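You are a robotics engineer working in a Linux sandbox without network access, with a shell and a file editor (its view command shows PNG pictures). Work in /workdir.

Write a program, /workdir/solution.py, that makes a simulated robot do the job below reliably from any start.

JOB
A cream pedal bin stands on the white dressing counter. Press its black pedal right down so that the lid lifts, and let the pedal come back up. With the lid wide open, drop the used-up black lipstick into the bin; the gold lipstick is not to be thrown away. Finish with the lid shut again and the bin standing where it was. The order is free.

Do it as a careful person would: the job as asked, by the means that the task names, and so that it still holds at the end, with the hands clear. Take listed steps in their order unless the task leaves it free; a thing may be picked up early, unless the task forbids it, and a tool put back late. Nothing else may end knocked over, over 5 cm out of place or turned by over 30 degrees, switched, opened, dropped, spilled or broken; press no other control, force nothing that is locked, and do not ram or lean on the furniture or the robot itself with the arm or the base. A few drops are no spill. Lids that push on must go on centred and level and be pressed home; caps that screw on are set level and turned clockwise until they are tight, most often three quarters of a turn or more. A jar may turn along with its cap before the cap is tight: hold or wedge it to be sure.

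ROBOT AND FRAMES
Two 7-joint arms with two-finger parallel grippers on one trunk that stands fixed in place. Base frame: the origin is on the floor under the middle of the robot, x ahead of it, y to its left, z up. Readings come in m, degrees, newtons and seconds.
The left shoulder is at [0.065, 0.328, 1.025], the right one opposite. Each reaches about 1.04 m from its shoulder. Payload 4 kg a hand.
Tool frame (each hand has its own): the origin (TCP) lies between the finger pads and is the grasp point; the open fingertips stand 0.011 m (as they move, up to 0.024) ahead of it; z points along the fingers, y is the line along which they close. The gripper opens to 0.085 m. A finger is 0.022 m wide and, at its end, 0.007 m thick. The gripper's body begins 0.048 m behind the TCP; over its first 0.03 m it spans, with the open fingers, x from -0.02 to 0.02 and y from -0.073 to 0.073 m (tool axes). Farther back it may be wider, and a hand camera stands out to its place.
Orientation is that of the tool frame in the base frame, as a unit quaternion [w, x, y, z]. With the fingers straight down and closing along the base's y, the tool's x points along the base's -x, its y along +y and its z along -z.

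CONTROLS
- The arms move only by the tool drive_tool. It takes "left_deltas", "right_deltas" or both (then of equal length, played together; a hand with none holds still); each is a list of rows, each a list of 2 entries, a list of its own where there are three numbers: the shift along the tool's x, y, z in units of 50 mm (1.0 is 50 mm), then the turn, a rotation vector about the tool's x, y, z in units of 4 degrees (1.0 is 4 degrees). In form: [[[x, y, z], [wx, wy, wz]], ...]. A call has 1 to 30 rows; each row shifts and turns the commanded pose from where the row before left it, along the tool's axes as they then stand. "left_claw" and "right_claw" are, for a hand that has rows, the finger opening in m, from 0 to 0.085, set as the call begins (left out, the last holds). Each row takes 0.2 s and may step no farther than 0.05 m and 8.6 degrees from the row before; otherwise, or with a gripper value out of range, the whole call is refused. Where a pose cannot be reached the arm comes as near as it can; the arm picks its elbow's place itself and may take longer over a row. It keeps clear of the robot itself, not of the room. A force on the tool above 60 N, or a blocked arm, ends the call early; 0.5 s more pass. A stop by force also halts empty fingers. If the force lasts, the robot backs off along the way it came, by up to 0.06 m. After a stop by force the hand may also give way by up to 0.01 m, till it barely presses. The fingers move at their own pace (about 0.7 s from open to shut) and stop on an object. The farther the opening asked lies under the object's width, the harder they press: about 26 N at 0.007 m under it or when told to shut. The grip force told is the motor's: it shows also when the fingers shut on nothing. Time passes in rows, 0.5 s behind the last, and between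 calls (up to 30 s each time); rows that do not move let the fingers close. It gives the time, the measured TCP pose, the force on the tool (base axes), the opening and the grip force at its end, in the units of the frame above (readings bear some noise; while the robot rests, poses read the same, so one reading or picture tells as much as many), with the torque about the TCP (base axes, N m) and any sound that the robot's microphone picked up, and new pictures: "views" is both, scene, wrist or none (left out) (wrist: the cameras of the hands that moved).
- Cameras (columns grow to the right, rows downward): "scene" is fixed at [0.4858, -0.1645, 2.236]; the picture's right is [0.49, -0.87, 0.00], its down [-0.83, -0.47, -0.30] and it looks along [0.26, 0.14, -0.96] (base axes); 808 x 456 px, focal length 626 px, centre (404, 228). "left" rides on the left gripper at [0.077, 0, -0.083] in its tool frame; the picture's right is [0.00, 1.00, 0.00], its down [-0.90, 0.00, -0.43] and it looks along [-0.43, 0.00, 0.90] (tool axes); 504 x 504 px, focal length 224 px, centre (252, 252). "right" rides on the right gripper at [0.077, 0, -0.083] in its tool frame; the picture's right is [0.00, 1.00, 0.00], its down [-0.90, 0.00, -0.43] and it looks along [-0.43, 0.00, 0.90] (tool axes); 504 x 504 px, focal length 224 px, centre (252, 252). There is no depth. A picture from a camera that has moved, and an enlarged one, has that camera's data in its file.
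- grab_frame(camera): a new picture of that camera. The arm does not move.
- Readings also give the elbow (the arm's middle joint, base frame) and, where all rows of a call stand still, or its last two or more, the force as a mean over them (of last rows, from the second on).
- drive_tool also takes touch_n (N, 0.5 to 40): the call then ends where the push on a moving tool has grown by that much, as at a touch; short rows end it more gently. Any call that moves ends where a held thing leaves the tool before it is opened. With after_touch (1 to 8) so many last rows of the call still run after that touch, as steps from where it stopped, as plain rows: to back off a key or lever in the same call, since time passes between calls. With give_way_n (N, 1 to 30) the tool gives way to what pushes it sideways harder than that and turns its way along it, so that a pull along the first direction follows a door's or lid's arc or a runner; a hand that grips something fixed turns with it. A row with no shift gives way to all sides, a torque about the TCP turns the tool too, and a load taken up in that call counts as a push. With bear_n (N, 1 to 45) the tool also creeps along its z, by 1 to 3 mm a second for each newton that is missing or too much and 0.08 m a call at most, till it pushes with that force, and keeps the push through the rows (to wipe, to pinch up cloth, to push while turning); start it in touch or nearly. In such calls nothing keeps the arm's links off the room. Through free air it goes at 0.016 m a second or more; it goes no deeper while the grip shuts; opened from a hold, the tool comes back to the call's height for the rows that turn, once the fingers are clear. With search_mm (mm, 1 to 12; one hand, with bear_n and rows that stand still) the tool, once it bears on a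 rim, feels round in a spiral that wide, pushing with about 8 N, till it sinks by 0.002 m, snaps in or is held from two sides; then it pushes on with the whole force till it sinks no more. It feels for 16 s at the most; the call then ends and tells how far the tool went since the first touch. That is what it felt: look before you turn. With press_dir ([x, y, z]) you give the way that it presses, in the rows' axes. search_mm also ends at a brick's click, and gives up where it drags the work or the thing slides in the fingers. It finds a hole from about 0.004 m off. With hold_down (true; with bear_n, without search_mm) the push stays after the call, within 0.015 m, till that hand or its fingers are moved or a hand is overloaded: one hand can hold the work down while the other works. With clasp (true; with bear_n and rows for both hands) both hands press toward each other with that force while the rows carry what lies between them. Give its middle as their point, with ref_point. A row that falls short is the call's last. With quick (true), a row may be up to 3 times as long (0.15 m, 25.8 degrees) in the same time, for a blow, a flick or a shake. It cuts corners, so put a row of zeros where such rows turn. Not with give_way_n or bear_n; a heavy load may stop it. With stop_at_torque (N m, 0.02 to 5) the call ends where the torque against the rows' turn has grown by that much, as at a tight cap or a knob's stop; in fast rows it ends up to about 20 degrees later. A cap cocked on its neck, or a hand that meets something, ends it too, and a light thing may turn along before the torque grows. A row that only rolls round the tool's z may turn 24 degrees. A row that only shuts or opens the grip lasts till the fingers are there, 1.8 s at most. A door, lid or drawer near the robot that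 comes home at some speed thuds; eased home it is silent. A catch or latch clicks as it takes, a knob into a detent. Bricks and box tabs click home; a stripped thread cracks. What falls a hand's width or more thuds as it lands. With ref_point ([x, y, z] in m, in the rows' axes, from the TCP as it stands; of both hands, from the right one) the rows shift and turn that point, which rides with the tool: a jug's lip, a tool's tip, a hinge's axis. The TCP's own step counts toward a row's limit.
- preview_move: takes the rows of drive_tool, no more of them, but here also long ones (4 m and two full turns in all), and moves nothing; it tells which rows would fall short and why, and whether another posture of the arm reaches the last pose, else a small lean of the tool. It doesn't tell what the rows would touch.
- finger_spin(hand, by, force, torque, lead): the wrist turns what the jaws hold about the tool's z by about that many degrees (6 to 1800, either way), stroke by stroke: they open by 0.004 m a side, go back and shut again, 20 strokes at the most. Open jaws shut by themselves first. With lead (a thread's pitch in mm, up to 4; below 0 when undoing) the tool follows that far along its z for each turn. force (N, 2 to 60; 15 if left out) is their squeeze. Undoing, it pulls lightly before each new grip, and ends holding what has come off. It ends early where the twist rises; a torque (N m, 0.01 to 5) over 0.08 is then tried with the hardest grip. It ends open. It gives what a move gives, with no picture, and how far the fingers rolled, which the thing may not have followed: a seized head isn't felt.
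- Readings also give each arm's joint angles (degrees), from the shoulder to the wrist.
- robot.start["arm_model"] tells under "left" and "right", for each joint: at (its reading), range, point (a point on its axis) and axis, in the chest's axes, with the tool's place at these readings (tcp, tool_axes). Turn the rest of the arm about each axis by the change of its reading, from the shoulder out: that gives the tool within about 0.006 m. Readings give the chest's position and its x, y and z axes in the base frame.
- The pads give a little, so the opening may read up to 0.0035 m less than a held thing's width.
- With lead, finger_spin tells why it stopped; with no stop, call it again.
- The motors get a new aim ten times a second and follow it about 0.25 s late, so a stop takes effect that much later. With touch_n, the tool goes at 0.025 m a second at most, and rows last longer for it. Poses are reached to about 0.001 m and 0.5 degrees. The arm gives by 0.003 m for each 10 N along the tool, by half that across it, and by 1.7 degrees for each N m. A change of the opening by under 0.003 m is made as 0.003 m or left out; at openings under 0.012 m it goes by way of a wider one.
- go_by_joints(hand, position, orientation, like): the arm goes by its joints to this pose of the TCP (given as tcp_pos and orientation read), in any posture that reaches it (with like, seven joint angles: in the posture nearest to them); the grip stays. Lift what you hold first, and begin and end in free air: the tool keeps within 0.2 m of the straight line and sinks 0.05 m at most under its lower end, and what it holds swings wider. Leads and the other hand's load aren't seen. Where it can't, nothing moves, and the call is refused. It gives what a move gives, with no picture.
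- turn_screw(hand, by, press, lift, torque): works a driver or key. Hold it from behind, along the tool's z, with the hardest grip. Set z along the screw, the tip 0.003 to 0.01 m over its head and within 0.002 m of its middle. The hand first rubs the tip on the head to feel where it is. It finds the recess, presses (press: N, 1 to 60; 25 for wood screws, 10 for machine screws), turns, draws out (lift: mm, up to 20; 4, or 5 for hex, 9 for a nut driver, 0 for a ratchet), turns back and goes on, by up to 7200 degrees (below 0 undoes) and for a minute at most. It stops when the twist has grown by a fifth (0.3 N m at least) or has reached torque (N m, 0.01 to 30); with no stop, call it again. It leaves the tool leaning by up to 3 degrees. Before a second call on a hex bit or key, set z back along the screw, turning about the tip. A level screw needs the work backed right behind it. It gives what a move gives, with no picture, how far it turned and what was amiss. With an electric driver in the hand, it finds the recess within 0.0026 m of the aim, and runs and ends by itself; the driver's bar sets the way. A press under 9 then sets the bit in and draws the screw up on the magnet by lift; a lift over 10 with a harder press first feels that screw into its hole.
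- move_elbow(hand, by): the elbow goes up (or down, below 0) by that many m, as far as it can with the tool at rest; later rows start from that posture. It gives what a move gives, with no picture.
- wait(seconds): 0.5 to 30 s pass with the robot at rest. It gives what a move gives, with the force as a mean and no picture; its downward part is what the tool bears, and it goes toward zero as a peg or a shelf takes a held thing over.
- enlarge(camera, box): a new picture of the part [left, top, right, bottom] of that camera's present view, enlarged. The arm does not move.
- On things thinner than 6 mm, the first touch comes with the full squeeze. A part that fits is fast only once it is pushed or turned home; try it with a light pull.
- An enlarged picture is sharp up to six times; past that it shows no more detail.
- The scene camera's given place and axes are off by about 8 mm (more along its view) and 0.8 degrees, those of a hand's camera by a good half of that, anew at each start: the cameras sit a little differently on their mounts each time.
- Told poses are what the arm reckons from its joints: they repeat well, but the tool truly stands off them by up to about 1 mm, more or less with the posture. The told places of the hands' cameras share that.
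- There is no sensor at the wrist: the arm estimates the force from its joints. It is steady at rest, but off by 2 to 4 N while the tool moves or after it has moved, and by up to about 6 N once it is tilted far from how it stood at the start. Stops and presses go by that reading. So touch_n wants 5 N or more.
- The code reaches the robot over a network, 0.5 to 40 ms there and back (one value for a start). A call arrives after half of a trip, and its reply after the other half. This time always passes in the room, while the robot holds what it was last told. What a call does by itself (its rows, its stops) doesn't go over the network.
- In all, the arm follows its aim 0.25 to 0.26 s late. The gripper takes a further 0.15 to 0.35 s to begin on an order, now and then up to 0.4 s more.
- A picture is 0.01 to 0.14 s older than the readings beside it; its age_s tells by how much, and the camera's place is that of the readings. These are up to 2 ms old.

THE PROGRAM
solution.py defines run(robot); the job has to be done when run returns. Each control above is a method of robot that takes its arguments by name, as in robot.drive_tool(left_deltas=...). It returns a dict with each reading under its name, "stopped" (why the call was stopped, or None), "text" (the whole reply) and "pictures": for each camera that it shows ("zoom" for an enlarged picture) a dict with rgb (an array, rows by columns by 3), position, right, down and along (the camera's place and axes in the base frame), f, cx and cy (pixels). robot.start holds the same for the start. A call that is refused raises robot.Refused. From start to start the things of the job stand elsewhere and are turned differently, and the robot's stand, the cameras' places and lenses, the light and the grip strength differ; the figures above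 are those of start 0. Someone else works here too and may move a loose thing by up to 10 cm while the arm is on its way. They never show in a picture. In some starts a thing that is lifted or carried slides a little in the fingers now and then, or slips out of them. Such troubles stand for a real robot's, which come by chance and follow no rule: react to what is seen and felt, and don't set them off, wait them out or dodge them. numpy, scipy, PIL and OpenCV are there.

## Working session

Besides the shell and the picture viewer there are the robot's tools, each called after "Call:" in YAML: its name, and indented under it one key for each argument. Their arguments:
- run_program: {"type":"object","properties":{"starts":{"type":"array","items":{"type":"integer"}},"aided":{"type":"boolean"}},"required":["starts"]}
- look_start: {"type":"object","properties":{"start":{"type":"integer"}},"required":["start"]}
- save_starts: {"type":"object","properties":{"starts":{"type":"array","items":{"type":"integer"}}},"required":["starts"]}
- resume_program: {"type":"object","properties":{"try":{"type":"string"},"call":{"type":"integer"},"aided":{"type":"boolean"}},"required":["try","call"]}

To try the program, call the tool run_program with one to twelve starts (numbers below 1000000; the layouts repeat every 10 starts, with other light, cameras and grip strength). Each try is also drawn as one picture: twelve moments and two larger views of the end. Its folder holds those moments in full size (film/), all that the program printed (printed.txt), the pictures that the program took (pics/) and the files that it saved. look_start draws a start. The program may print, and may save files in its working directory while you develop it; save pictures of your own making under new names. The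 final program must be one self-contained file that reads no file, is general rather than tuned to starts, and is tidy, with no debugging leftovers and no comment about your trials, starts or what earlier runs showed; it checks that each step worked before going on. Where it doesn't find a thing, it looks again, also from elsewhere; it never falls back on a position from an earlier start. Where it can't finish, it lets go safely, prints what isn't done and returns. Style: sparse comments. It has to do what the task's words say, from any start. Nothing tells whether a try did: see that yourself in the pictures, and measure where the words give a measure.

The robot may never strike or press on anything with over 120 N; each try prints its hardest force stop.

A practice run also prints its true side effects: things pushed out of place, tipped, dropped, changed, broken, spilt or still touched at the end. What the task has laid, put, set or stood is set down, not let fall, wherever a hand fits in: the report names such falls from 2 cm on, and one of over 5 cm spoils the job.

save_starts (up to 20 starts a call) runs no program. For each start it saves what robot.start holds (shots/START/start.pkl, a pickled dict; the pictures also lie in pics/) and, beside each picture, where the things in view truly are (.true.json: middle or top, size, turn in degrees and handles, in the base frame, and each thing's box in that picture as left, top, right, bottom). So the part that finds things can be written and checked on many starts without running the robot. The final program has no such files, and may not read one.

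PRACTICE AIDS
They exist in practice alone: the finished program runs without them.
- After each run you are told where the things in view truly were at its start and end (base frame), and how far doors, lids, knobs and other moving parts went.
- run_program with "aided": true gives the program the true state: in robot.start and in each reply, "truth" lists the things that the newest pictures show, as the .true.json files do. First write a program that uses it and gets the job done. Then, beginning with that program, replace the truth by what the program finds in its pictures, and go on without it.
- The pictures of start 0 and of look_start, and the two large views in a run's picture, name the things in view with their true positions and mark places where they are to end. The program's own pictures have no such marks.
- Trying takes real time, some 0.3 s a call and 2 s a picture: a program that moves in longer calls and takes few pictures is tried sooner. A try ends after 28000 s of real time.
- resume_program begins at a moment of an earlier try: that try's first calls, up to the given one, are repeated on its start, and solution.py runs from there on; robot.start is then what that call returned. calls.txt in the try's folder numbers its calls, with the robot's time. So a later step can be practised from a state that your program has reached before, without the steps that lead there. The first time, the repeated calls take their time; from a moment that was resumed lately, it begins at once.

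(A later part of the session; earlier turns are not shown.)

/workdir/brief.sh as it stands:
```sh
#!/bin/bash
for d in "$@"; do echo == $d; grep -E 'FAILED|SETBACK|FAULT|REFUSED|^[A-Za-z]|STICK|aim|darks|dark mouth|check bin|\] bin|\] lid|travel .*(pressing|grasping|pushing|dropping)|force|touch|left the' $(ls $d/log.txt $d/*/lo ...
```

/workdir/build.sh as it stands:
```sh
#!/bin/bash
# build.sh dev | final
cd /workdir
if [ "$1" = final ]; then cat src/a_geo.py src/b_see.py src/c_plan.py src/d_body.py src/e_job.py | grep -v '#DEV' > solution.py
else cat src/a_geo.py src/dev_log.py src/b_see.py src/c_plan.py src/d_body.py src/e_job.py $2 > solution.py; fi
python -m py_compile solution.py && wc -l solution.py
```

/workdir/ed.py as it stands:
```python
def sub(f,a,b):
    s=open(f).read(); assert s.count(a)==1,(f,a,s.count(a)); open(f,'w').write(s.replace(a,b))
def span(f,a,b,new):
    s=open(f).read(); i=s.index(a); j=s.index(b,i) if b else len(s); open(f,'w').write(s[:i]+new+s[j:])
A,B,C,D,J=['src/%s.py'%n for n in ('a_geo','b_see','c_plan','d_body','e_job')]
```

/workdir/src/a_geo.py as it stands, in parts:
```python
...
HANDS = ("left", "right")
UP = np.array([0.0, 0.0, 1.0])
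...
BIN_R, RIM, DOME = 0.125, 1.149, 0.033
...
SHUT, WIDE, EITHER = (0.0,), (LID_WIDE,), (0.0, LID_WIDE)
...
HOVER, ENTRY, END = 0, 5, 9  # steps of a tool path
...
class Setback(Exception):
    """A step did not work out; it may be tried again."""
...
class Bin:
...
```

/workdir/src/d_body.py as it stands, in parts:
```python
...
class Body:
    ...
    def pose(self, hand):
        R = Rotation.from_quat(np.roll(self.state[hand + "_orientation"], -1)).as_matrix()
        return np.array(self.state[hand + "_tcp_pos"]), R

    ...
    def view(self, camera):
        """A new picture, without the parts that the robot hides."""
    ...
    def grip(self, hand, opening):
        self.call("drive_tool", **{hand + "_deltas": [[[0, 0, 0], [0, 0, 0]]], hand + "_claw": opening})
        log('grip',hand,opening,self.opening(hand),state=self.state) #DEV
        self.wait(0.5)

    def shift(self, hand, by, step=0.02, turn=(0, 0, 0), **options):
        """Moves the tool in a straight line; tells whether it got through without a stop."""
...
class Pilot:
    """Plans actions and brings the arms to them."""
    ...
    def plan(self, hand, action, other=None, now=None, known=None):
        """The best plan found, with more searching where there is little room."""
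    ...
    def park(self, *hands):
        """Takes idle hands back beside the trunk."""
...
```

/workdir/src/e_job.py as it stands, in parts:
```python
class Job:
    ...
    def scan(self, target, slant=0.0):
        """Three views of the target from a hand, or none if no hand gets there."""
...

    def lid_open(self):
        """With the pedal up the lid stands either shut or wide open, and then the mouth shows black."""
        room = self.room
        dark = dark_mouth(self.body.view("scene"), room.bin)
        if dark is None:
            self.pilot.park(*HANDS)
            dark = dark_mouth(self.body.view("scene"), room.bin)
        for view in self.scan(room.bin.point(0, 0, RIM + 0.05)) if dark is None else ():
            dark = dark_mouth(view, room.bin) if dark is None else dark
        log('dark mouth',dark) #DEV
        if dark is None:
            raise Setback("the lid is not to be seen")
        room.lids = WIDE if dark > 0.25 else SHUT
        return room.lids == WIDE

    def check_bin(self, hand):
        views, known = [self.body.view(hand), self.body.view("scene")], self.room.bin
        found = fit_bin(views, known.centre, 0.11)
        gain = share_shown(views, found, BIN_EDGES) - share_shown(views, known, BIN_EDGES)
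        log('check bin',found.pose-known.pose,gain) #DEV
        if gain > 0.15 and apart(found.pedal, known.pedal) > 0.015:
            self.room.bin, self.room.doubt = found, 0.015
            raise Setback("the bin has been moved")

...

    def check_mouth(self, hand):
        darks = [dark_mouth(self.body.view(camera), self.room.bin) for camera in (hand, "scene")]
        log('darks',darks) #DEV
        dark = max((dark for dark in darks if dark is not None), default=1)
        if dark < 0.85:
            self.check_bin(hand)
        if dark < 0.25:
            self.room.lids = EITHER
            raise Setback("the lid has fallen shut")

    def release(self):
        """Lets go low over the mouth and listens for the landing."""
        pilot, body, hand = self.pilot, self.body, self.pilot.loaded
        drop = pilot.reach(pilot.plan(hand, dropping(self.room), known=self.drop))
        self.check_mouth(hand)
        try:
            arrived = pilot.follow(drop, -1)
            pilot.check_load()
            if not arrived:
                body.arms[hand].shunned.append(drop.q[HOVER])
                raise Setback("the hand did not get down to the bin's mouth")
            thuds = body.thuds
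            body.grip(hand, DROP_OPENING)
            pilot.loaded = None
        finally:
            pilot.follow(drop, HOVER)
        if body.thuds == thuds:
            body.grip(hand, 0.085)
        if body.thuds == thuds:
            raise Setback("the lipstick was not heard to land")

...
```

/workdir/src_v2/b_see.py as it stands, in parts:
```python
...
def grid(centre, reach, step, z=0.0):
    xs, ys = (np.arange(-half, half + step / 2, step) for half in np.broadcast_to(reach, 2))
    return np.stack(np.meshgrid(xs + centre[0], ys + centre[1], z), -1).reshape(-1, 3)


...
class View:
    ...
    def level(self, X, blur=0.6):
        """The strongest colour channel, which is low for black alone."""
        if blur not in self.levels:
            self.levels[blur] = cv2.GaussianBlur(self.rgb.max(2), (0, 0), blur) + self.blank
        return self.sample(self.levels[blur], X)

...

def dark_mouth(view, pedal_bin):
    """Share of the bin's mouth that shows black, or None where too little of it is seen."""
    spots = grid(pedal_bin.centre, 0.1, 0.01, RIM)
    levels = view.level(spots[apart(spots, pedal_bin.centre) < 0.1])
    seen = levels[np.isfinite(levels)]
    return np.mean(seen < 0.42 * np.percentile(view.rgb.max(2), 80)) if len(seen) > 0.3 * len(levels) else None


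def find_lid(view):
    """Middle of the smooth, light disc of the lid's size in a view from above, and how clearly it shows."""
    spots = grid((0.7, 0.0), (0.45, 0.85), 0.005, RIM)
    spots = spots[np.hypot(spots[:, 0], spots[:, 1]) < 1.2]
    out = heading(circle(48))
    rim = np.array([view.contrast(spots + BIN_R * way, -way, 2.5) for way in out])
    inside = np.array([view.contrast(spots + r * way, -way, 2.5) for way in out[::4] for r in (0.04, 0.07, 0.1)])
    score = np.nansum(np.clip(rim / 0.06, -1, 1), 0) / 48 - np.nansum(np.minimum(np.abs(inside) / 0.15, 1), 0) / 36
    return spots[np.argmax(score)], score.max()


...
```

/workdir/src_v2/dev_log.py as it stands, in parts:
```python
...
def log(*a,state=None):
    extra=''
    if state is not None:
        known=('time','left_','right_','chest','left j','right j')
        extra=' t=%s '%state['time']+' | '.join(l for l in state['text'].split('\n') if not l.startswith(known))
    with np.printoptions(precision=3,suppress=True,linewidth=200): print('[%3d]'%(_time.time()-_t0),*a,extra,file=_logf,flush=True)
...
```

Call:
run_program:
  starts: [15,19,29,17]

```text
start 15: the program ran to its end; ended at 262 s after 103 calls; force stops 0; side effects: none; picture: runs/020_start15/film.png
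truly, at the start (base frame, m): pedal middle [0.627, -0.289, 0.839], turned to -0.0 degrees (shut 0.0, open 6.0); pedal bin lid middle [0.718, -0.171, 1.163], turned to -0.0 degrees (shut 0.0, open 94.0); lipstick middle [0.983, 0.064, 0.825], turned -45.0 degrees; pedal bin middle [0.719, -0.17, 0.972], turned -38.0 degrees; nail brush middle [0.536, -0.367, 0.88], turned -56.0 degrees; face cream lid middle [0.445, -0.516, 0.847], turned -135.0 degrees; brush pot middle [0.552, -0.382, 0.84], turned -45.0 degrees; face cream jar middle [0.445, -0.516, 0.825], turned -135.0 degrees; gel polish pot middle [0.544, -0.262, 0.809], turned -45.0 degrees; nail polish cap middle [0.544, -0.615, 0.854], turned -135.0 degrees
truly, at the end (base frame, m): pedal middle [0.627, -0.289, 0.839], turned to -0.0 degrees (shut 0.0, open 6.0); pedal bin lid middle [0.718, -0.171, 1.163], turned to -0.0 degrees (shut 0.0, open 94.0); lipstick middle [0.679, -0.118, 0.835], turned -152.0 degrees; pedal bin middle [0.719, -0.17, 0.972], turned -38.0 degrees; nail brush middle [0.536, -0.367, 0.88], turned -56.0 degrees; face cream lid middle [0.445, -0.516, 0.847], turned -135.0 degrees; face cream jar middle [0.445, -0.516, 0.825], turned -135.0 degrees
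truly, parts that move: pedal turns from 0 (shut) to 6 (open) degrees: -0 at the start, -0 to 6.5 on the way, -0 at the end; pedal bin lid turns from 0 (shut) to 94 (open) degrees: -0 at the start, -0 to 94 on the way, -0 at the end; eye shadow compact lid turns from 0 (shut) to 125 (open) degrees: -0 at the start, -0 to -0 on the way, -0 at the end; nail lamp long timer button slides from 0 (shut) to 3 (open) mm: -0 at the start, -0 to -0 on the way, -0 at the end; medicine cabinet tablet door turns from 0 (shut) to 110 (open) degrees: 0 at the start, 0 to 0 on the way, 0 at the end; nail lamp short timer button slides from 0 (shut) to 3 (open) mm: -0 at the start, -0 to -0 on the way, -0 at the end; dresser make-up drawer slides from 0 (shut) to 370 (open) mm: 0 at the start, 0 to 0 on the way, 0 at the end; wax warmer dial turns from 0 (shut) to 120 (open) degrees: 0 at the start, 0 to 0 on the way, 0 at the end
dropping the black lipstick into the bin: the lipstick is out of reach
dropping the black lipstick into the bin: fake lid shut

start 19: the program ran to its end; ended at 331 s after 135 calls; force stops 0; side effects: none; picture: runs/020_start19/film.png
truly, at the start (base frame, m): pedal middle [0.755, -0.389, 0.839], turned to -0.0 degrees (shut 0.0, open 6.0); pedal bin lid middle [0.667, -0.269, 1.163], turned to -0.0 degrees (shut 0.0, open 94.0); pedal bin middle [0.667, -0.268, 0.972], turned 36.0 degrees; gel polish pot middle [0.403, -0.474, 0.809], turned -45.0 degrees; nail brush middle [0.395, -0.579, 0.88], turned -56.0 degrees; brush pot middle [0.41, -0.594, 0.84], turned -45.0 degrees
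truly, at the end (base frame, m): pedal middle [0.755, -0.389, 0.839], turned to -0.0 degrees (shut 0.0, open 6.0); pedal bin lid middle [0.667, -0.269, 1.163], turned to -0.0 degrees (shut 0.0, open 94.0); lipstick middle [0.638, -0.285, 0.835], turned -61.0 degrees; pedal bin middle [0.667, -0.268, 0.972], turned 36.0 degrees; face cream lid middle [0.304, -0.728, 0.847], turned -135.0 degrees; gel polish pot middle [0.403, -0.474, 0.809], turned -45.0 degrees; face cream jar middle [0.304, -0.728, 0.825], turned -135.0 degrees
truly, parts that move: pedal turns from 0 (shut) to 6 (open) degrees: -0 at the start, -0 to 6.5 on the way, -0 at the end; pedal bin lid turns from 0 (shut) to 94 (open) degrees: -0 at the start, -0 to 94 on the way, -0 at the end; nail lamp short timer button slides from 0 (shut) to 3 (open) mm: -0 at the start, -0 to -0 on the way, -0 at the end; eye shadow compact lid turns from 0 (shut) to 125 (open) degrees: -0 at the start, -0 to -0 on the way, -0 at the end; wax warmer dial turns from 0 (shut) to 120 (open) degrees: 0 at the start, 0 to 0 on the way, 0 at the end; nail lamp long timer button slides from 0 (shut) to 3 (open) mm: -0 at the start, -0 to -0 on the way, -0 at the end; facial steamer switch turns from 0 (shut) to 14 (open) degrees: -0 at the start, -0 to -0 on the way, -0 at the end; straightener arm turns from 0 (shut) to 11 (open) degrees: 11 at the start, 11 to 11 on the way, 11 at the end
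dropping the black lipstick into the bin: the lipstick is not where it was
dropping the black lipstick into the bin: fake lid shut

start 29: the program ran to its end; ended at 322 s after 137 calls; force stops 0; side effects: none; picture: runs/020_start29/film.png
truly, at the start (base frame, m): pedal middle [0.755, -0.389, 0.839], turned to -0.0 degrees (shut 0.0, open 6.0); pedal bin lid middle [0.667, -0.269, 1.163], turned to -0.0 degrees (shut 0.0, open 94.0); pedal bin middle [0.667, -0.268, 0.972], turned 36.0 degrees; gel polish pot middle [0.403, -0.474, 0.809], turned -45.0 degrees; nail brush middle [0.395, -0.579, 0.88], turned -56.0 degrees; brush pot middle [0.41, -0.594, 0.84], turned -45.0 degrees
truly, at the end (base frame, m): pedal middle [0.755, -0.389, 0.839], turned to -0.0 degrees (shut 0.0, open 6.0); pedal bin lid middle [0.667, -0.269, 1.163], turned to -0.0 degrees (shut 0.0, open 94.0); lipstick middle [0.63, -0.267, 0.835], turned -86.0 degrees; pedal bin middle [0.667, -0.268, 0.972], turned 36.0 degrees; nail brush middle [0.395, -0.579, 0.88], turned -56.0 degrees
truly, parts that move: pedal turns from 0 (shut) to 6 (open) degrees: -0 at the start, -0 to 6.5 on the way, -0 at the end; pedal bin lid turns from 0 (shut) to 94 (open) degrees: -0 at the start, -0 to 90.1 on the way, -0 at the end; nail lamp long timer button slides from 0 (shut) to 3 (open) mm: -0 at the start, -0 to -0 on the way, -0 at the end; nail lamp short timer button slides from 0 (shut) to 3 (open) mm: -0 at the start, -0 to -0 on the way, -0 at the end; eye shadow compact lid turns from 0 (shut) to 125 (open) degrees: -0 at the start, -0 to -0 on the way, -0 at the end; medicine cabinet tablet door turns from 0 (shut) to 110 (open) degrees: 0 at the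 start, 0 to 0 on the way, 0 at the end; wax warmer dial turns from 0 (shut) to 120 (open) degrees: 0 at the start, 0 to 0 on the way, 0 at the end; facial steamer switch turns from 0 (shut) to 14 (open) degrees: -0 at the start, -0 to -0 on the way, -0 at the end
dropping the black lipstick into the bin: the lipstick is not where it was
dropping the black lipstick into the bin: fake lid shut

start 17: the program ran to its end; ended at 234 s after 115 calls; force stops 0; side effects: none; picture: runs/020_start17/film.png
truly, at the start (base frame, m): pedal middle [0.42, 0.262, 0.839], turned to -0.0 degrees (shut 0.0, open 6.0); pedal bin lid middle [0.527, 0.365, 1.163], turned to -0.0 degrees (shut 0.0, open 94.0); lipstick middle [0.396, 0.523, 0.825], turned 45.0 degrees; pedal bin middle [0.528, 0.366, 0.972], turned -46.0 degrees; lipstick cap middle [0.396, 0.523, 0.85], turned 45.0 degrees; wax warmer dial middle [0.594, 0.537, 0.86], turned to 0.0 degrees (shut 0.0, open 120.0); lipstick cap middle [0.297, 0.622, 0.85], turned 45.0 degrees; lipstick middle [0.297, 0.622, 0.825], turned 45.0 degrees
truly, at the end (base frame, m): pedal middle [0.42, 0.262, 0.839], turned to -0.0 degrees (shut 0.0, open 6.0); pedal bin lid middle [0.527, 0.365, 1.163], turned to -0.0 degrees (shut 0.0, open 94.0); lipstick middle [0.587, 0.333, 0.835], turned 54.0 degrees; pedal bin middle [0.528, 0.366, 0.972], turned -46.0 degrees; lipstick cap middle [0.297, 0.622, 0.85], turned 45.0 degrees; straightener arm middle [0.139, 0.846, 0.846], turned to 11.0 degrees (shut 0.0, open 11.0)
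truly, parts that move: pedal turns from 0 (shut) to 6 (open) degrees: -0 at the start, -0 to 6.5 on the way, -0 at the end; pedal bin lid turns from 0 (shut) to 94 (open) degrees: -0 at the start, -0 to 94 on the way, -0 at the end; wax warmer dial turns from 0 (shut) to 120 (open) degrees: 0 at the start, 0 to 0 on the way, 0 at the end; facial steamer switch turns from 0 (shut) to 14 (open) degrees: -0 at the start, -0 to -0 on the way, -0 at the end; straightener arm turns from 0 (shut) to 11 (open) degrees: 11 at the start, 11 to 11 on the way, 11 at the end; hair straightener on button slides from 0 (shut) to 3 (open) mm: -0 at the start, -0 to -0 on the way, -0 at the end; nail lamp short timer button slides from 0 (shut) to 3 (open) mm: -0 at the start, -0 to -0 on the way, -0 at the end; medicine cabinet tablet door turns from 0 (shut) to 110 (open) degrees: 0 at the start, 0 to 0 on the way, 0 at the end
dropping the black lipstick into the bin: the lipstick is not where it was
dropping the black lipstick into the bin: fake lid shut
dropping the black lipstick into the bin: the bin has been moved
```

```bash
cd /workdir; ./brief.sh runs/020_* | grep -v '^\[.*aim'; grep -h 'bin now\|BACKING\|refused from' runs/020_*/log.txt; grep -ho 'miss [0-9.]*' runs/020_*/log.txt | sort | uniq -c | tail
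```

```text
== runs/020_start15
[  8] lid [ 0.72  -0.16   1.149] 0.737 
[ 38] bin [ 0.73  -0.163  4.032] [ 0.716 -0.168  4.054] ((0.662), (0.818)) 
[131] travel right pressing cost 4.6 2 
[141] check bin [ 0.001  0.002 -0.017] -0.009 
[199] travel left pushing_lid cost 0.9 2 
[321] dark mouth 1.0 
[376] STICK (array([0.985, 0.063, 0.836]), False, (0.045)) 0.997 
[380] FAULT moved 
[430] SETBACK dropping the black lipstick into the bin the lipstick is out of reach 
[524] STICK (array([0.985, 0.063, 0.836]), False, (-0.147)) 0.994 
[642] travel left grasping cost 1.4 2 
[699] travel left dropping cost 1.2 4 
[775] REFUSED go_by_joints it found no way there; nothing moved 
[809] FAULT lid shut 
[809] SETBACK dropping the black lipstick into the bin fake lid shut 
[810] dark mouth 1.0 
[811] travel left dropping cost 0.8 2 
[817] FAULT bin moved 
[818] darks [(0.587), (0.746)] 
[820] check bin [ 0.093 -0.101 -0.741] -0.020 
[820] bin now off by [-0.043 -0.055  0.   ] 
[824] darks [(1.0), (1.0)] 
[857] travel left pushing_lid cost 0.6 3 
[920] dark mouth 0.0 
== runs/020_start17
[ 11] lid [0.53  0.36  1.149] 0.839 
[ 41] bin [0.535 0.364 3.921] [0.528 0.363 3.903] ((0.709), (0.818)) 
[126] travel right pressing cost 2.1 2 
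[142] check bin [0.001 0.003 0.024] 0.002 
[200] travel left pushing_lid cost 0.6 2 
[310] dark mouth 0.996 
[354] STICK (array([0.393, 0.521, 0.836]), False, (-0.067)) 1.0 
[357] FAULT moved 
[406] travel left grasping cost 1.0 2 
[434] SETBACK dropping the black lipstick into the bin the lipstick is not where it was 
[467] STICK (array([0.392, 0.522, 0.836]), False, (0.168)) 0.948 
[514] travel left grasping cost 1.3 2 
[581] travel left dropping cost 0.1 3 
[611] FAULT lid shut 
[611] SETBACK dropping the black lipstick into the bin fake lid shut 
[635] dark mouth 0.996 
[635] travel left dropping cost 0.3 3 
[664] FAULT bin moved 
[666] darks [(0.791), (0.525)] 
[669] check bin [0.049 0.043 0.122] 0.356 
[669] bin now off by [-0.001 -0.005  0.122] 
[669] SETBACK dropping the black lipstick into the bin the bin has been moved 
[669] travel left dropping cost 0.3 2 
[682] darks [(1.0), None] 
[732] travel left pushing_lid cost 3.4 4 
[822] dark mouth 0.0 
== runs/020_start19
[  9] lid [ 0.665 -0.26   1.149] 0.647 
[ 51] bin [ 0.665 -0.266  5.365] [ 0.668 -0.266  5.35 ] ((0.790), (0.818)) 
[184] travel right pressing cost 5.7 2 
[203] check bin [-0.    -0.002 -0.014] -0.046 
[268] travel left pushing_lid cost 7.9 4 
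[417] dark mouth 0.993 
[475] STICK (array([ 0.84 , -0.153,  0.836]), False, (0.080)) 1.0 
[478] FAULT moved 
[585] travel right grasping cost 5.9 3 
[642] SETBACK dropping the black lipstick into the bin the lipstick is not where it was 
[720] STICK (array([ 0.84 , -0.152,  0.836]), False, (0.071)) 1.0 
[825] travel right grasping cost 8.6 4 
[843] REFUSED go_by_joints it found no way there; nothing moved 
[894] travel right dropping cost 0.8 4 
[927] FAULT lid shut 
[927] SETBACK dropping the black lipstick into the bin fake lid shut 
[951] dark mouth 0.993 
[952] travel right dropping cost 0.5 3 
[973] FAULT bin moved 
[975] darks [(0.634), (0.684)] 
[977] check bin [ 0.105 -0.037 -3.224] 0.071 
[977] bin now off by [ 0.042 -0.056  0.   ] 
[980] darks [(1.0), None] 
[1013] travel right pushing_lid cost 0.5 3 
[1078] dark mouth 0.0 
== runs/020_start29
[  9] lid [ 0.68  -0.25   1.149] 0.849 
[ 45] bin [ 0.689 -0.254  5.294] [ 0.667 -0.268  5.36 ] ((0.760), (0.8)) 
[179] travel right pressing cost 6.2 2 
[199] check bin [ 0.    -0.    -0.063] 0.009 
[266] travel left pushing_lid cost 9.7 3 
[392] dark mouth 1.0 
[481] STICK (array([ 0.842, -0.148,  0.836]), False, (-0.021)) 1.0 
[484] FAULT moved 
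[563] travel right grasping cost 5.2 3 
[608] SETBACK dropping the black lipstick into the bin the lipstick is not where it was 
[686] STICK (array([ 0.842, -0.148,  0.836]), False, (-0.064)) 1.0 
[785] travel right grasping cost 7.3 3 
[865] travel right dropping cost 1.0 4 
[914] FAULT lid shut 
[914] SETBACK dropping the black lipstick into the bin fake lid shut 
[915] dark mouth 1.0 
[916] travel right dropping cost 0.1 2 
[922] FAULT bin moved 
[923] darks [(0.6), (0.670)] 
[925] check bin [-0.016 -0.082 -4.203] 0.122 
[925] bin now off by [ 0.042 -0.056  0.   ] 
[928] darks [(0.993), (1.0)] 
[960] travel right pushing_lid cost 0.5 3 
[1030] dark mouth 0.0 
[775]   refused from/to 2 left [ 43.  43.  39.  16. -54.  35. 142.] [ 52.  39.  44.  45. -48.  50.  29.] 
[820] bin now off by [-0.043 -0.055  0.   ] 
[669] bin now off by [-0.001 -0.005  0.122] 
[843]   refused from/to 2 right [ 47.  35.  61.  32.  15.  61. -85.] [ 46.  50.  51.  16.  27.  43. -69.] 
[977] bin now off by [ 0.042 -0.056  0.   ] 
[925] bin now off by [ 0.042 -0.056  0.   ] 
     13 miss 0.0009
     14 miss 0.0010
      8 miss 0.0011
      1 miss 0.0012
      5 miss 0.0013
      2 miss 0.0014
      2 miss 0.0015
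      2 miss 0.0016
      1 miss 0.0017
      1 miss 0.0018
```

```bash
cd /workdir && python - <<'E'
from ed import *
span(B,"def dark_mouth(view, pedal_bin):","\n\ndef find_lid",'''def dark_mouth(views, centres):
    """For each place of the bin, the share of its mouth that shows black; nan where too little of it is seen."""
    disc = grid((0, 0), 0.1, 0.01, RIM)
    spots = centres[..., None, :] + disc[np.hypot(disc[:, 0], disc[:, 1]) < 0.1]
    levels = np.concatenate([view.level(spots) / np.percentile(view.rgb.max(2), 80) for view in views], -1)
    seen = np.isfinite(levels).sum(-1)
    return np.sum(levels < 0.42, -1) / np.where(seen > 0.3 * spots.shape[-2], seen, np.nan)
''')
span(J,"    def lid_open(self):","    def check_bin",'''    def lid_open(self):
        """With the pedal up the lid stands either shut or wide open, and then the mouth shows black."""
        centre = self.room.bin.centre
        dark = dark_mouth([self.body.view("scene")], centre)
        if np.isnan(dark):
            self.pilot.park(*HANDS)
            dark = dark_mouth([self.body.view("scene")], centre)
        if np.isnan(dark):
            dark = dark_mouth(self.scan(centre + UP * (RIM + 0.05)) + [self.body.view("scene")], centre)
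        log('dark mouth',dark) #DEV
        if np.isnan(dark):
            raise Setback("the lid is not to be seen")
        self.room.lids = WIDE if dark > 0.25 else SHUT
        return self.room.lids == WIDE

''')
span(J,"    def check_mouth(self, hand):","    def release",'''    def check_mouth(self, hand):
        views, room = [self.body.view(hand), self.body.view("scene")], self.room
        dark = dark_mouth(views, room.bin.centre)
        log('darks',dark) #DEV
        if dark < 0.8:
            places = grid(room.bin.centre, 0.12, 0.005)
            places = places[dark_mouth(views, places) > 0.95]
            if len(places):
                room.bin, room.doubt = Bin(*places.mean(0) + UP * room.bin.pose[2]), 0.015
                raise Setback("the bin has been moved")
        if dark < 0.25:
            room.lids = EITHER
            raise Setback("the lid has fallen shut")

''')
E
cat > f_many.py <<'E'


_seen=set()
def once(k):
    if k in _seen: return False
    _seen.add(k); log('FAULT',k); return True
_cm=Job.check_mouth
def check_mouth(self,hand):
    b=self.room.bin
    for d in (0.07*b.front,-0.07*b.front,0.09*b.side,-0.05*b.side):
        self.room.bin=Bin(*(b.pose+d))
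        try: _cm(self,hand)
        except Setback as e: log('  ',e)
        log('bin was off by',d,'now off by',self.room.bin.pose-b.pose); self.room.bin=b; self.room.doubt=0; self.room.lids=WIDE
    _cm(self,hand)
Job.check_mouth=check_mouth
E
./build.sh dev f_many.py
```

```text
1363 solution.py
```

Call:
run_program:
  starts: [731204,88123,500006,264,913378,4471]

```text
start 731204: the program ran to its end; ended at 212 s after 100 calls; force stops 0; side effects: none; picture: runs/021_start731204/film.png
truly, at the start (base frame, m): pedal middle [0.689, 0.193, 0.839], turned to -0.0 degrees (shut 0.0, open 6.0); pedal bin lid middle [0.665, 0.34, 1.163], turned to -0.0 degrees (shut 0.0, open 94.0); pedal bin middle [0.665, 0.341, 0.972], turned 9.0 degrees
truly, at the end (base frame, m): pedal middle [0.689, 0.193, 0.839], turned to -0.0 degrees (shut 0.0, open 6.0); pedal bin lid middle [0.665, 0.34, 1.163], turned to -0.0 degrees (shut 0.0, open 94.0); lipstick middle [0.677, 0.334, 0.835], turned -60.0 degrees; pedal bin middle [0.665, 0.341, 0.972], turned 9.0 degrees
truly, parts that move: pedal turns from 0 (shut) to 6 (open) degrees: -0 at the start, -0 to 6.5 on the way, -0 at the end; pedal bin lid turns from 0 (shut) to 94 (open) degrees: -0 at the start, -0 to 94 on the way, -0 at the end; nail lamp short timer button slides from 0 (shut) to 3 (open) mm: -0 at the start, -0 to -0 on the way, -0 at the end; nail lamp long timer button slides from 0 (shut) to 3 (open) mm: -0 at the start, -0 to -0 on the way, -0 at the end; wax warmer dial turns from 0 (shut) to 120 (open) degrees: 0 at the start, 0 to 0 on the way, 0 at the end; eye shadow compact lid turns from 0 (shut) to 125 (open) degrees: -0 at the start, -0 to -0 on the way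, -0 at the end; dresser make-up drawer slides from 0 (shut) to 370 (open) mm: 0 at the start, 0 to 0 on the way, 0 at the end; facial steamer switch turns from 0 (shut) to 14 (open) degrees: -0 at the start, -0 to -0 on the way, -0 at the end

start 88123: the program ran to its end; ended at 234 s after 108 calls; force stops 0; side effects: none; picture: runs/021_start88123/film.png
truly, at the start (base frame, m): pedal middle [0.547, 0.143, 0.839], turned to -0.0 degrees (shut 0.0, open 6.0); pedal bin lid middle [0.666, 0.054, 1.163], turned to -0.0 degrees (shut 0.0, open 94.0); lipstick middle [0.573, 0.205, 0.825], turned 45.0 degrees; pedal bin middle [0.667, 0.053, 0.972], turned -127.0 degrees; lipstick cap middle [0.474, 0.304, 0.85], turned 45.0 degrees; lipstick middle [0.474, 0.304, 0.825], turned 45.0 degrees; facial steamer switch middle [0.583, 0.399, 0.873], turned to -0.0 degrees (shut 0.0, open 14.0); straightener arm middle [0.316, 0.528, 0.846], turned to 11.0 degrees (shut 0.0, open 11.0); lipstick cap middle [0.573, 0.205, 0.85], turned 45.0 degrees; facial steamer middle [0.615, 0.474, 0.931], turned -45.0 degrees; hair straightener middle [0.346, 0.559, 0.821], turned -45.0 degrees; heat mat middle [0.346, 0.559, 0.801], turned -45.0 degrees; hair straightener on button middle [0.421, 0.633, 0.84], slid to -0.0 (shut 0.0, open 0.003)
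truly, at the end (base frame, m): pedal middle [0.547, 0.143, 0.839], turned to -0.0 degrees (shut 0.0, open 6.0); pedal bin lid middle [0.666, 0.054, 1.163], turned to -0.0 degrees (shut 0.0, open 94.0); lipstick middle [0.671, 0.062, 0.835], turned -85.0 degrees; pedal bin middle [0.667, 0.053, 0.972], turned -127.0 degrees; lipstick cap middle [0.474, 0.304, 0.85], turned 45.0 degrees; lipstick middle [0.474, 0.304, 0.825], turned 45.0 degrees
truly, parts that move: pedal turns from 0 (shut) to 6 (open) degrees: -0 at the start, -0 to 6.5 on the way, -0 at the end; pedal bin lid turns from 0 (shut) to 94 (open) degrees: -0 at the start, -0 to 94 on the way, -0 at the end; facial steamer switch turns from 0 (shut) to 14 (open) degrees: -0 at the start, -0 to -0 on the way, -0 at the end; straightener arm turns from 0 (shut) to 11 (open) degrees: 11 at the start, 11 to 11 on the way, 11 at the end; hair straightener on button slides from 0 (shut) to 3 (open) mm: -0 at the start, -0 to -0 on the way, -0 at the end; wax warmer dial turns from 0 (shut) to 120 (open) degrees: 0 at the start, 0 to 0 on the way, 0 at the end; medicine cabinet tablet door turns from 0 (shut) to 110 (open) degrees: 0 at the start, 0 to 0 on the way, 0 at the end; nail lamp short timer button slides from 0 (shut) to 3 (open) mm: -0 at the start, -0 to -0 on the way, -0 at the end

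start 500006: the program ran to its end; ended at 183 s after 91 calls; force stops 0; side effects: none; picture: runs/021_start500006/film.png
truly, at the start (base frame, m): pedal middle [0.71, 0.146, 0.839], turned to -0.0 degrees (shut 0.0, open 6.0); pedal bin lid middle [0.81, 0.035, 1.163], turned to -0.0 degrees (shut 0.0, open 94.0); lipstick middle [0.643, 0.276, 0.825], turned 45.0 degrees; pedal bin middle [0.811, 0.035, 0.972], turned -138.0 degrees; lipstick cap middle [0.544, 0.375, 0.85], turned 45.0 degrees; lipstick middle [0.544, 0.375, 0.825], turned 45.0 degrees; straightener arm middle [0.387, 0.599, 0.846], turned to 11.0 degrees (shut 0.0, open 11.0); lipstick cap middle [0.643, 0.276, 0.85], turned 45.0 degrees; facial steamer switch middle [0.654, 0.47, 0.873], turned to -0.0 degrees (shut 0.0, open 14.0); heat mat middle [0.417, 0.629, 0.801], turned -45.0 degrees; hair straightener middle [0.417, 0.629, 0.821], turned -45.0 degrees
truly, at the end (base frame, m): pedal middle [0.711, 0.146, 0.839], turned to -0.0 degrees (shut 0.0, open 6.0); pedal bin lid middle [0.81, 0.035, 1.163], turned to -0.0 degrees (shut 0.0, open 94.0); lipstick middle [0.817, 0.021, 0.835], turned -99.0 degrees; pedal bin middle [0.811, 0.035, 0.972], turned -138.0 degrees; straightener arm middle [0.387, 0.599, 0.846], turned to 11.0 degrees (shut 0.0, open 11.0)
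truly, parts that move: pedal turns from 0 (shut) to 6 (open) degrees: -0 at the start, -0 to 6.5 on the way, -0 at the end; pedal bin lid turns from 0 (shut) to 94 (open) degrees: -0 at the start, -0 to 94 on the way, -0 at the end; straightener arm turns from 0 (shut) to 11 (open) degrees: 11 at the start, 11 to 11 on the way, 11 at the end; facial steamer switch turns from 0 (shut) to 14 (open) degrees: -0 at the start, -0 to -0 on the way, -0 at the end; wax warmer dial turns from 0 (shut) to 120 (open) degrees: 0 at the start, 0 to 0 on the way, 0 at the end; nail lamp short timer button slides from 0 (shut) to 3 (open) mm: -0 at the start, -0 to -0 on the way, -0 at the end; nail lamp long timer button slides from 0 (shut) to 3 (open) mm: -0 at the start, -0 to -0 on the way, -0 at the end; medicine cabinet tablet door turns from 0 (shut) to 110 (open) degrees: 0 at the start, 0 to 0 on the way, 0 at the end

start 264: the program ran to its end; ended at 218 s after 102 calls; force stops 0; side effects: none; picture: runs/021_start264/film.png
truly, at the start (base frame, m): pedal middle [0.689, 0.193, 0.839], turned to -0.0 degrees (shut 0.0, open 6.0); pedal bin lid middle [0.665, 0.34, 1.163], turned to -0.0 degrees (shut 0.0, open 94.0); lipstick middle [0.7, 0.59, 0.825], turned 0.0 degrees; pedal bin middle [0.665, 0.341, 0.972], turned 9.0 degrees
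truly, at the end (base frame, m): pedal middle [0.689, 0.193, 0.839], turned to -0.0 degrees (shut 0.0, open 6.0); pedal bin lid middle [0.665, 0.34, 1.163], turned to -0.0 degrees (shut 0.0, open 94.0); lipstick middle [0.669, 0.345, 0.835], turned -52.0 degrees; pedal bin middle [0.665, 0.341, 0.972], turned 9.0 degrees
truly, parts that move: pedal turns from 0 (shut) to 6 (open) degrees: -0 at the start, -0 to 6.5 on the way, -0 at the end; pedal bin lid turns from 0 (shut) to 94 (open) degrees: -0 at the start, -0 to 94 on the way, -0 at the end; medicine cabinet plaster door turns from 0 (shut) to 110 (open) degrees: 0 at the start, 0 to 0 on the way, 0 at the end; medicine cabinet tablet door turns from 0 (shut) to 110 (open) degrees: 0 at the start, 0 to 0 on the way, 0 at the end; nail lamp short timer button slides from 0 (shut) to 3 (open) mm: -0 at the start, -0 to -0 on the way, -0 at the end; nail lamp long timer button slides from 0 (shut) to 3 (open) mm: -0 at the start, -0 to -0 on the way, -0 at the end; eye shadow compact lid turns from 0 (shut) to 125 (open) degrees: -0 at the start, -0 to -0 on the way, -0 at the end; dresser make-up drawer slides from 0 (shut) to 370 (open) mm: 0 at the start, 0 to 0 on the way, 0 at the end

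start 913378: the program ran to its end; ended at 191 s after 91 calls; force stops 0; side effects: none; picture: runs/021_start913378/film.png
truly, at the start (base frame, m): pedal middle [0.658, -0.315, 0.839], turned to -0.0 degrees (shut 0.0, open 6.0); pedal bin lid middle [0.753, -0.2, 1.163], turned to -0.0 degrees (shut 0.0, open 94.0); lipstick middle [0.983, -0.007, 0.825], turned -45.0 degrees; pedal bin middle [0.754, -0.199, 0.972], turned -40.0 degrees; nail brush middle [0.536, -0.437, 0.88], turned -56.0 degrees; brush pot middle [0.552, -0.453, 0.84], turned -45.0 degrees; gel polish pot middle [0.544, -0.332, 0.809], turned -45.0 degrees; face cream lid middle [0.445, -0.587, 0.847], turned -135.0 degrees; face cream jar middle [0.445, -0.587, 0.825], turned -135.0 degrees
truly, at the end (base frame, m): pedal middle [0.658, -0.315, 0.839], turned to -0.0 degrees (shut 0.0, open 6.0); pedal bin lid middle [0.753, -0.2, 1.163], turned to -0.0 degrees (shut 0.0, open 94.0); lipstick middle [0.78, -0.161, 0.835], turned -36.0 degrees; pedal bin middle [0.754, -0.199, 0.972], turned -40.0 degrees; face cream lid middle [0.445, -0.587, 0.847], turned -135.0 degrees; nail brush middle [0.536, -0.437, 0.88], turned -56.0 degrees; face cream jar middle [0.445, -0.587, 0.825], turned -135.0 degrees; brush pot middle [0.552, -0.453, 0.84], turned -45.0 degrees; gel polish pot middle [0.544, -0.332, 0.809], turned -45.0 degrees
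truly, parts that move: pedal turns from 0 (shut) to 6 (open) degrees: -0 at the start, -0 to 6.5 on the way, -0 at the end; pedal bin lid turns from 0 (shut) to 94 (open) degrees: -0 at the start, -0 to 94 on the way, -0 at the end; nail lamp long timer button slides from 0 (shut) to 3 (open) mm: -0 at the start, -0 to -0 on the way, -0 at the end; eye shadow compact lid turns from 0 (shut) to 125 (open) degrees: -0 at the start, -0 to -0 on the way, -0 at the end; medicine cabinet tablet door turns from 0 (shut) to 110 (open) degrees: 0 at the start, 0 to 0 on the way, 0 at the end; sunday lid turns from 0 (shut) to 120 (open) degrees: -0 at the start, -0 to -0 on the way, -0 at the end; nail lamp short timer button slides from 0 (shut) to 3 (open) mm: -0 at the start, -0 to -0 on the way, -0 at the end; medicine cabinet plaster door turns from 0 (shut) to 110 (open) degrees: 0 at the start, 0 to 0 on the way, 0 at the end

start 4471: the program ran to its end; ended at 183 s after 95 calls; force stops 0; side effects: none; picture: runs/021_start4471/film.png
truly, at the start (base frame, m): pedal middle [0.557, -0.077, 0.839], turned to -0.0 degrees (shut 0.0, open 6.0); pedal bin lid middle [0.706, -0.073, 1.163], turned to -0.0 degrees (shut 0.0, open 94.0); lipstick middle [0.75, 0.14, 0.825], turned 0.0 degrees; pedal bin middle [0.707, -0.073, 0.972], turned -89.0 degrees; gel polish pot middle [0.67, -0.4, 0.809], turned 0.0 degrees
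truly, at the end (base frame, m): pedal middle [0.557, -0.077, 0.839], turned to -0.0 degrees (shut 0.0, open 6.0); pedal bin lid middle [0.706, -0.073, 1.163], turned to -0.0 degrees (shut 0.0, open 94.0); lipstick middle [0.702, -0.007, 0.835], turned -1.0 degrees; pedal bin middle [0.707, -0.073, 0.972], turned -89.0 degrees
truly, parts that move: pedal turns from 0 (shut) to 6 (open) degrees: -0 at the start, -0 to 6.5 on the way, -0 at the end; pedal bin lid turns from 0 (shut) to 94 (open) degrees: -0 at the start, -0 to 94 on the way, -0 at the end; wax warmer dial turns from 0 (shut) to 120 (open) degrees: 0 at the start, 0 to 0 on the way, 0 at the end; medicine cabinet tablet door turns from 0 (shut) to 110 (open) degrees: 0 at the start, 0 to 0 on the way, 0 at the end; facial steamer switch turns from 0 (shut) to 14 (open) degrees: -0 at the start, -0 to -0 on the way, -0 at the end; straightener arm turns from 0 (shut) to 11 (open) degrees: 11 at the start, 11 to 11 on the way, 11 at the end
```

```bash
cd /workdir; grep -h 'bin was off\|BACKING\|refused from\|FAILED\|SETBACK\|STICK\|aim' runs/021_*/log.txt | sed 's/np.float64//g; s/\([0-9]\.[0-9][0-9][0-9]\)[0-9]*/\1/g' | cut -c1-150
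```

```text
[311] STICK (array([0.7  , 0.588, 0.836]), False, (-0.018)) 1.0 
[428] aim 1.0 [-0.     0.001  0.   ] 
[493]   refused from/to 2 left [ -18.   11.  -49.   44.   36.   64. -152.] [ -9.  32. -48.  42.  51.  95. -63.] 
[518] bin was off by [ 0.012 -0.069  0.   ] now off by [-0.009 -0.016  0.   ] 
[521] bin was off by [-0.012  0.069 -0.   ] now off by [-0.011 -0.015  0.   ] 
[523] bin was off by [ 0.089  0.015 -0.   ] now off by [-0.006 -0.014  0.   ] 
[526] bin was off by [-0.049 -0.008  0.   ] now off by [-0.049 -0.008  0.   ] 
[313] STICK (array([0.752, 0.141, 0.836]), False, (0.142)) 1.0 
[374] aim 0.839 [-0.     0.001  0.   ] 
[436] bin was off by [-0.07  -0.002  0.   ] now off by [-0.004  0.011  0.   ] 
[440] bin was off by [ 0.07   0.002 -0.   ] now off by [-0.003  0.012  0.   ] 
[443] bin was off by [ 0.002 -0.09   0.   ] now off by [-0.001  0.009  0.   ] 
[445] bin was off by [-0.001  0.05  -0.   ] now off by [-0.001  0.05   0.   ] 
[354] STICK (array([0.642, 0.275, 0.836]), False, (0.086)) 0.996 
[420] aim 0.786 [0.001 0.002 0.   ] 
[488] bin was off by [-0.046  0.052  0.   ] now off by [-0.005  0.003  0.   ] 
[490] bin was off by [ 0.046 -0.052 -0.   ] now off by [-0.006  0.003  0.   ] 
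[493] bin was off by [-0.067 -0.06   0.   ] now off by [-0.006  0.004  0.   ] 
[496] bin was off by [ 0.037  0.033 -0.   ] now off by [-0.005  0.003  0.   ] 
[353] STICK (array([0.699, 0.588, 0.836]), False, (-0.024)) 1.0 
[486] aim 1.0 [0.001 0.001 0.   ] 
[558]   refused from/to 2 left [ -6.  26. -43.  22.  15.  75. -96.] [-10.  30. -37.  40.  34.  90. -47.] 
[576] bin was off by [ 0.011 -0.069  0.   ] now off by [-0.004  0.     0.   ] 
[578] bin was off by [-0.011  0.069 -0.   ] now off by [-0.003  0.001  0.   ] 
[581] bin was off by [ 0.089  0.014 -0.   ] now off by [-0.002  0.     0.   ] 
[584] bin was off by [-0.049 -0.008  0.   ] now off by [-0.049 -0.008  0.   ] 
[397] STICK (array([0.57 , 0.204, 0.836]), False, (-0.041)) 0.782 
[548] aim 0.493 [0.004 0.002 0.   ] 
[598] bin was off by [-0.056  0.042  0.   ] now off by [-0.006 -0.007  0.   ] 
[600] bin was off by [ 0.056 -0.042 -0.   ] now off by [-0.006 -0.007  0.   ] 
[603] bin was off by [-0.054 -0.072  0.   ] now off by [-0.007 -0.007  0.   ] 
[605] bin was off by [ 0.03  0.04 -0.  ] now off by [-0.008 -0.008  0.   ] 
[295] STICK (array([ 0.979, -0.006,  0.836]), False, (0.043)) 0.994 
[376] aim 0.928 [ 0.002 -0.001  0.   ] 
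[449] bin was off by [-0.045 -0.054  0.   ] now off by [-0.007  0.005  0.   ] 
[453] bin was off by [ 0.045  0.054 -0.   ] now off by [-0.006  0.004  0.   ] 
[456] bin was off by [ 0.069 -0.057  0.   ] now off by [-0.006  0.004  0.   ] 
[459] bin was off by [-0.038  0.032 -0.   ] now off by [-0.038  0.032  0.   ] 
```

```bash
cd /workdir && cat > f_slip.py <<'E'


_st={'done':0}
def _lose(body,hand):
    _st['done']=1; log('FAULT slip at',body.pose(hand)[0])
    body.grip(hand,0.03); body.grip(hand,0.0)
_wd=Pilot.withdraw
def withdraw(self,plan,step=0.02):
    if self.loaded and not _st['done'] and MODE=='early':
        d=plan.points[ENTRY]-self.body.pose(plan.hand)[0]
        self.body.shift(plan.hand,0.6*d); _lose(self.body,plan.hand)
    _wd(self,plan,step)
Pilot.withdraw=withdraw
_cl=Pilot.check_load
def check_load(self):
    if self.loaded and not _st['done'] and MODE=='carry' and len(self.trail)>=2: _lose(self.body,self.loaded)
    _cl(self)
Pilot.check_load=check_load
MODE='early'
E
./build.sh dev f_slip.py
```

```text
1366 solution.py
```

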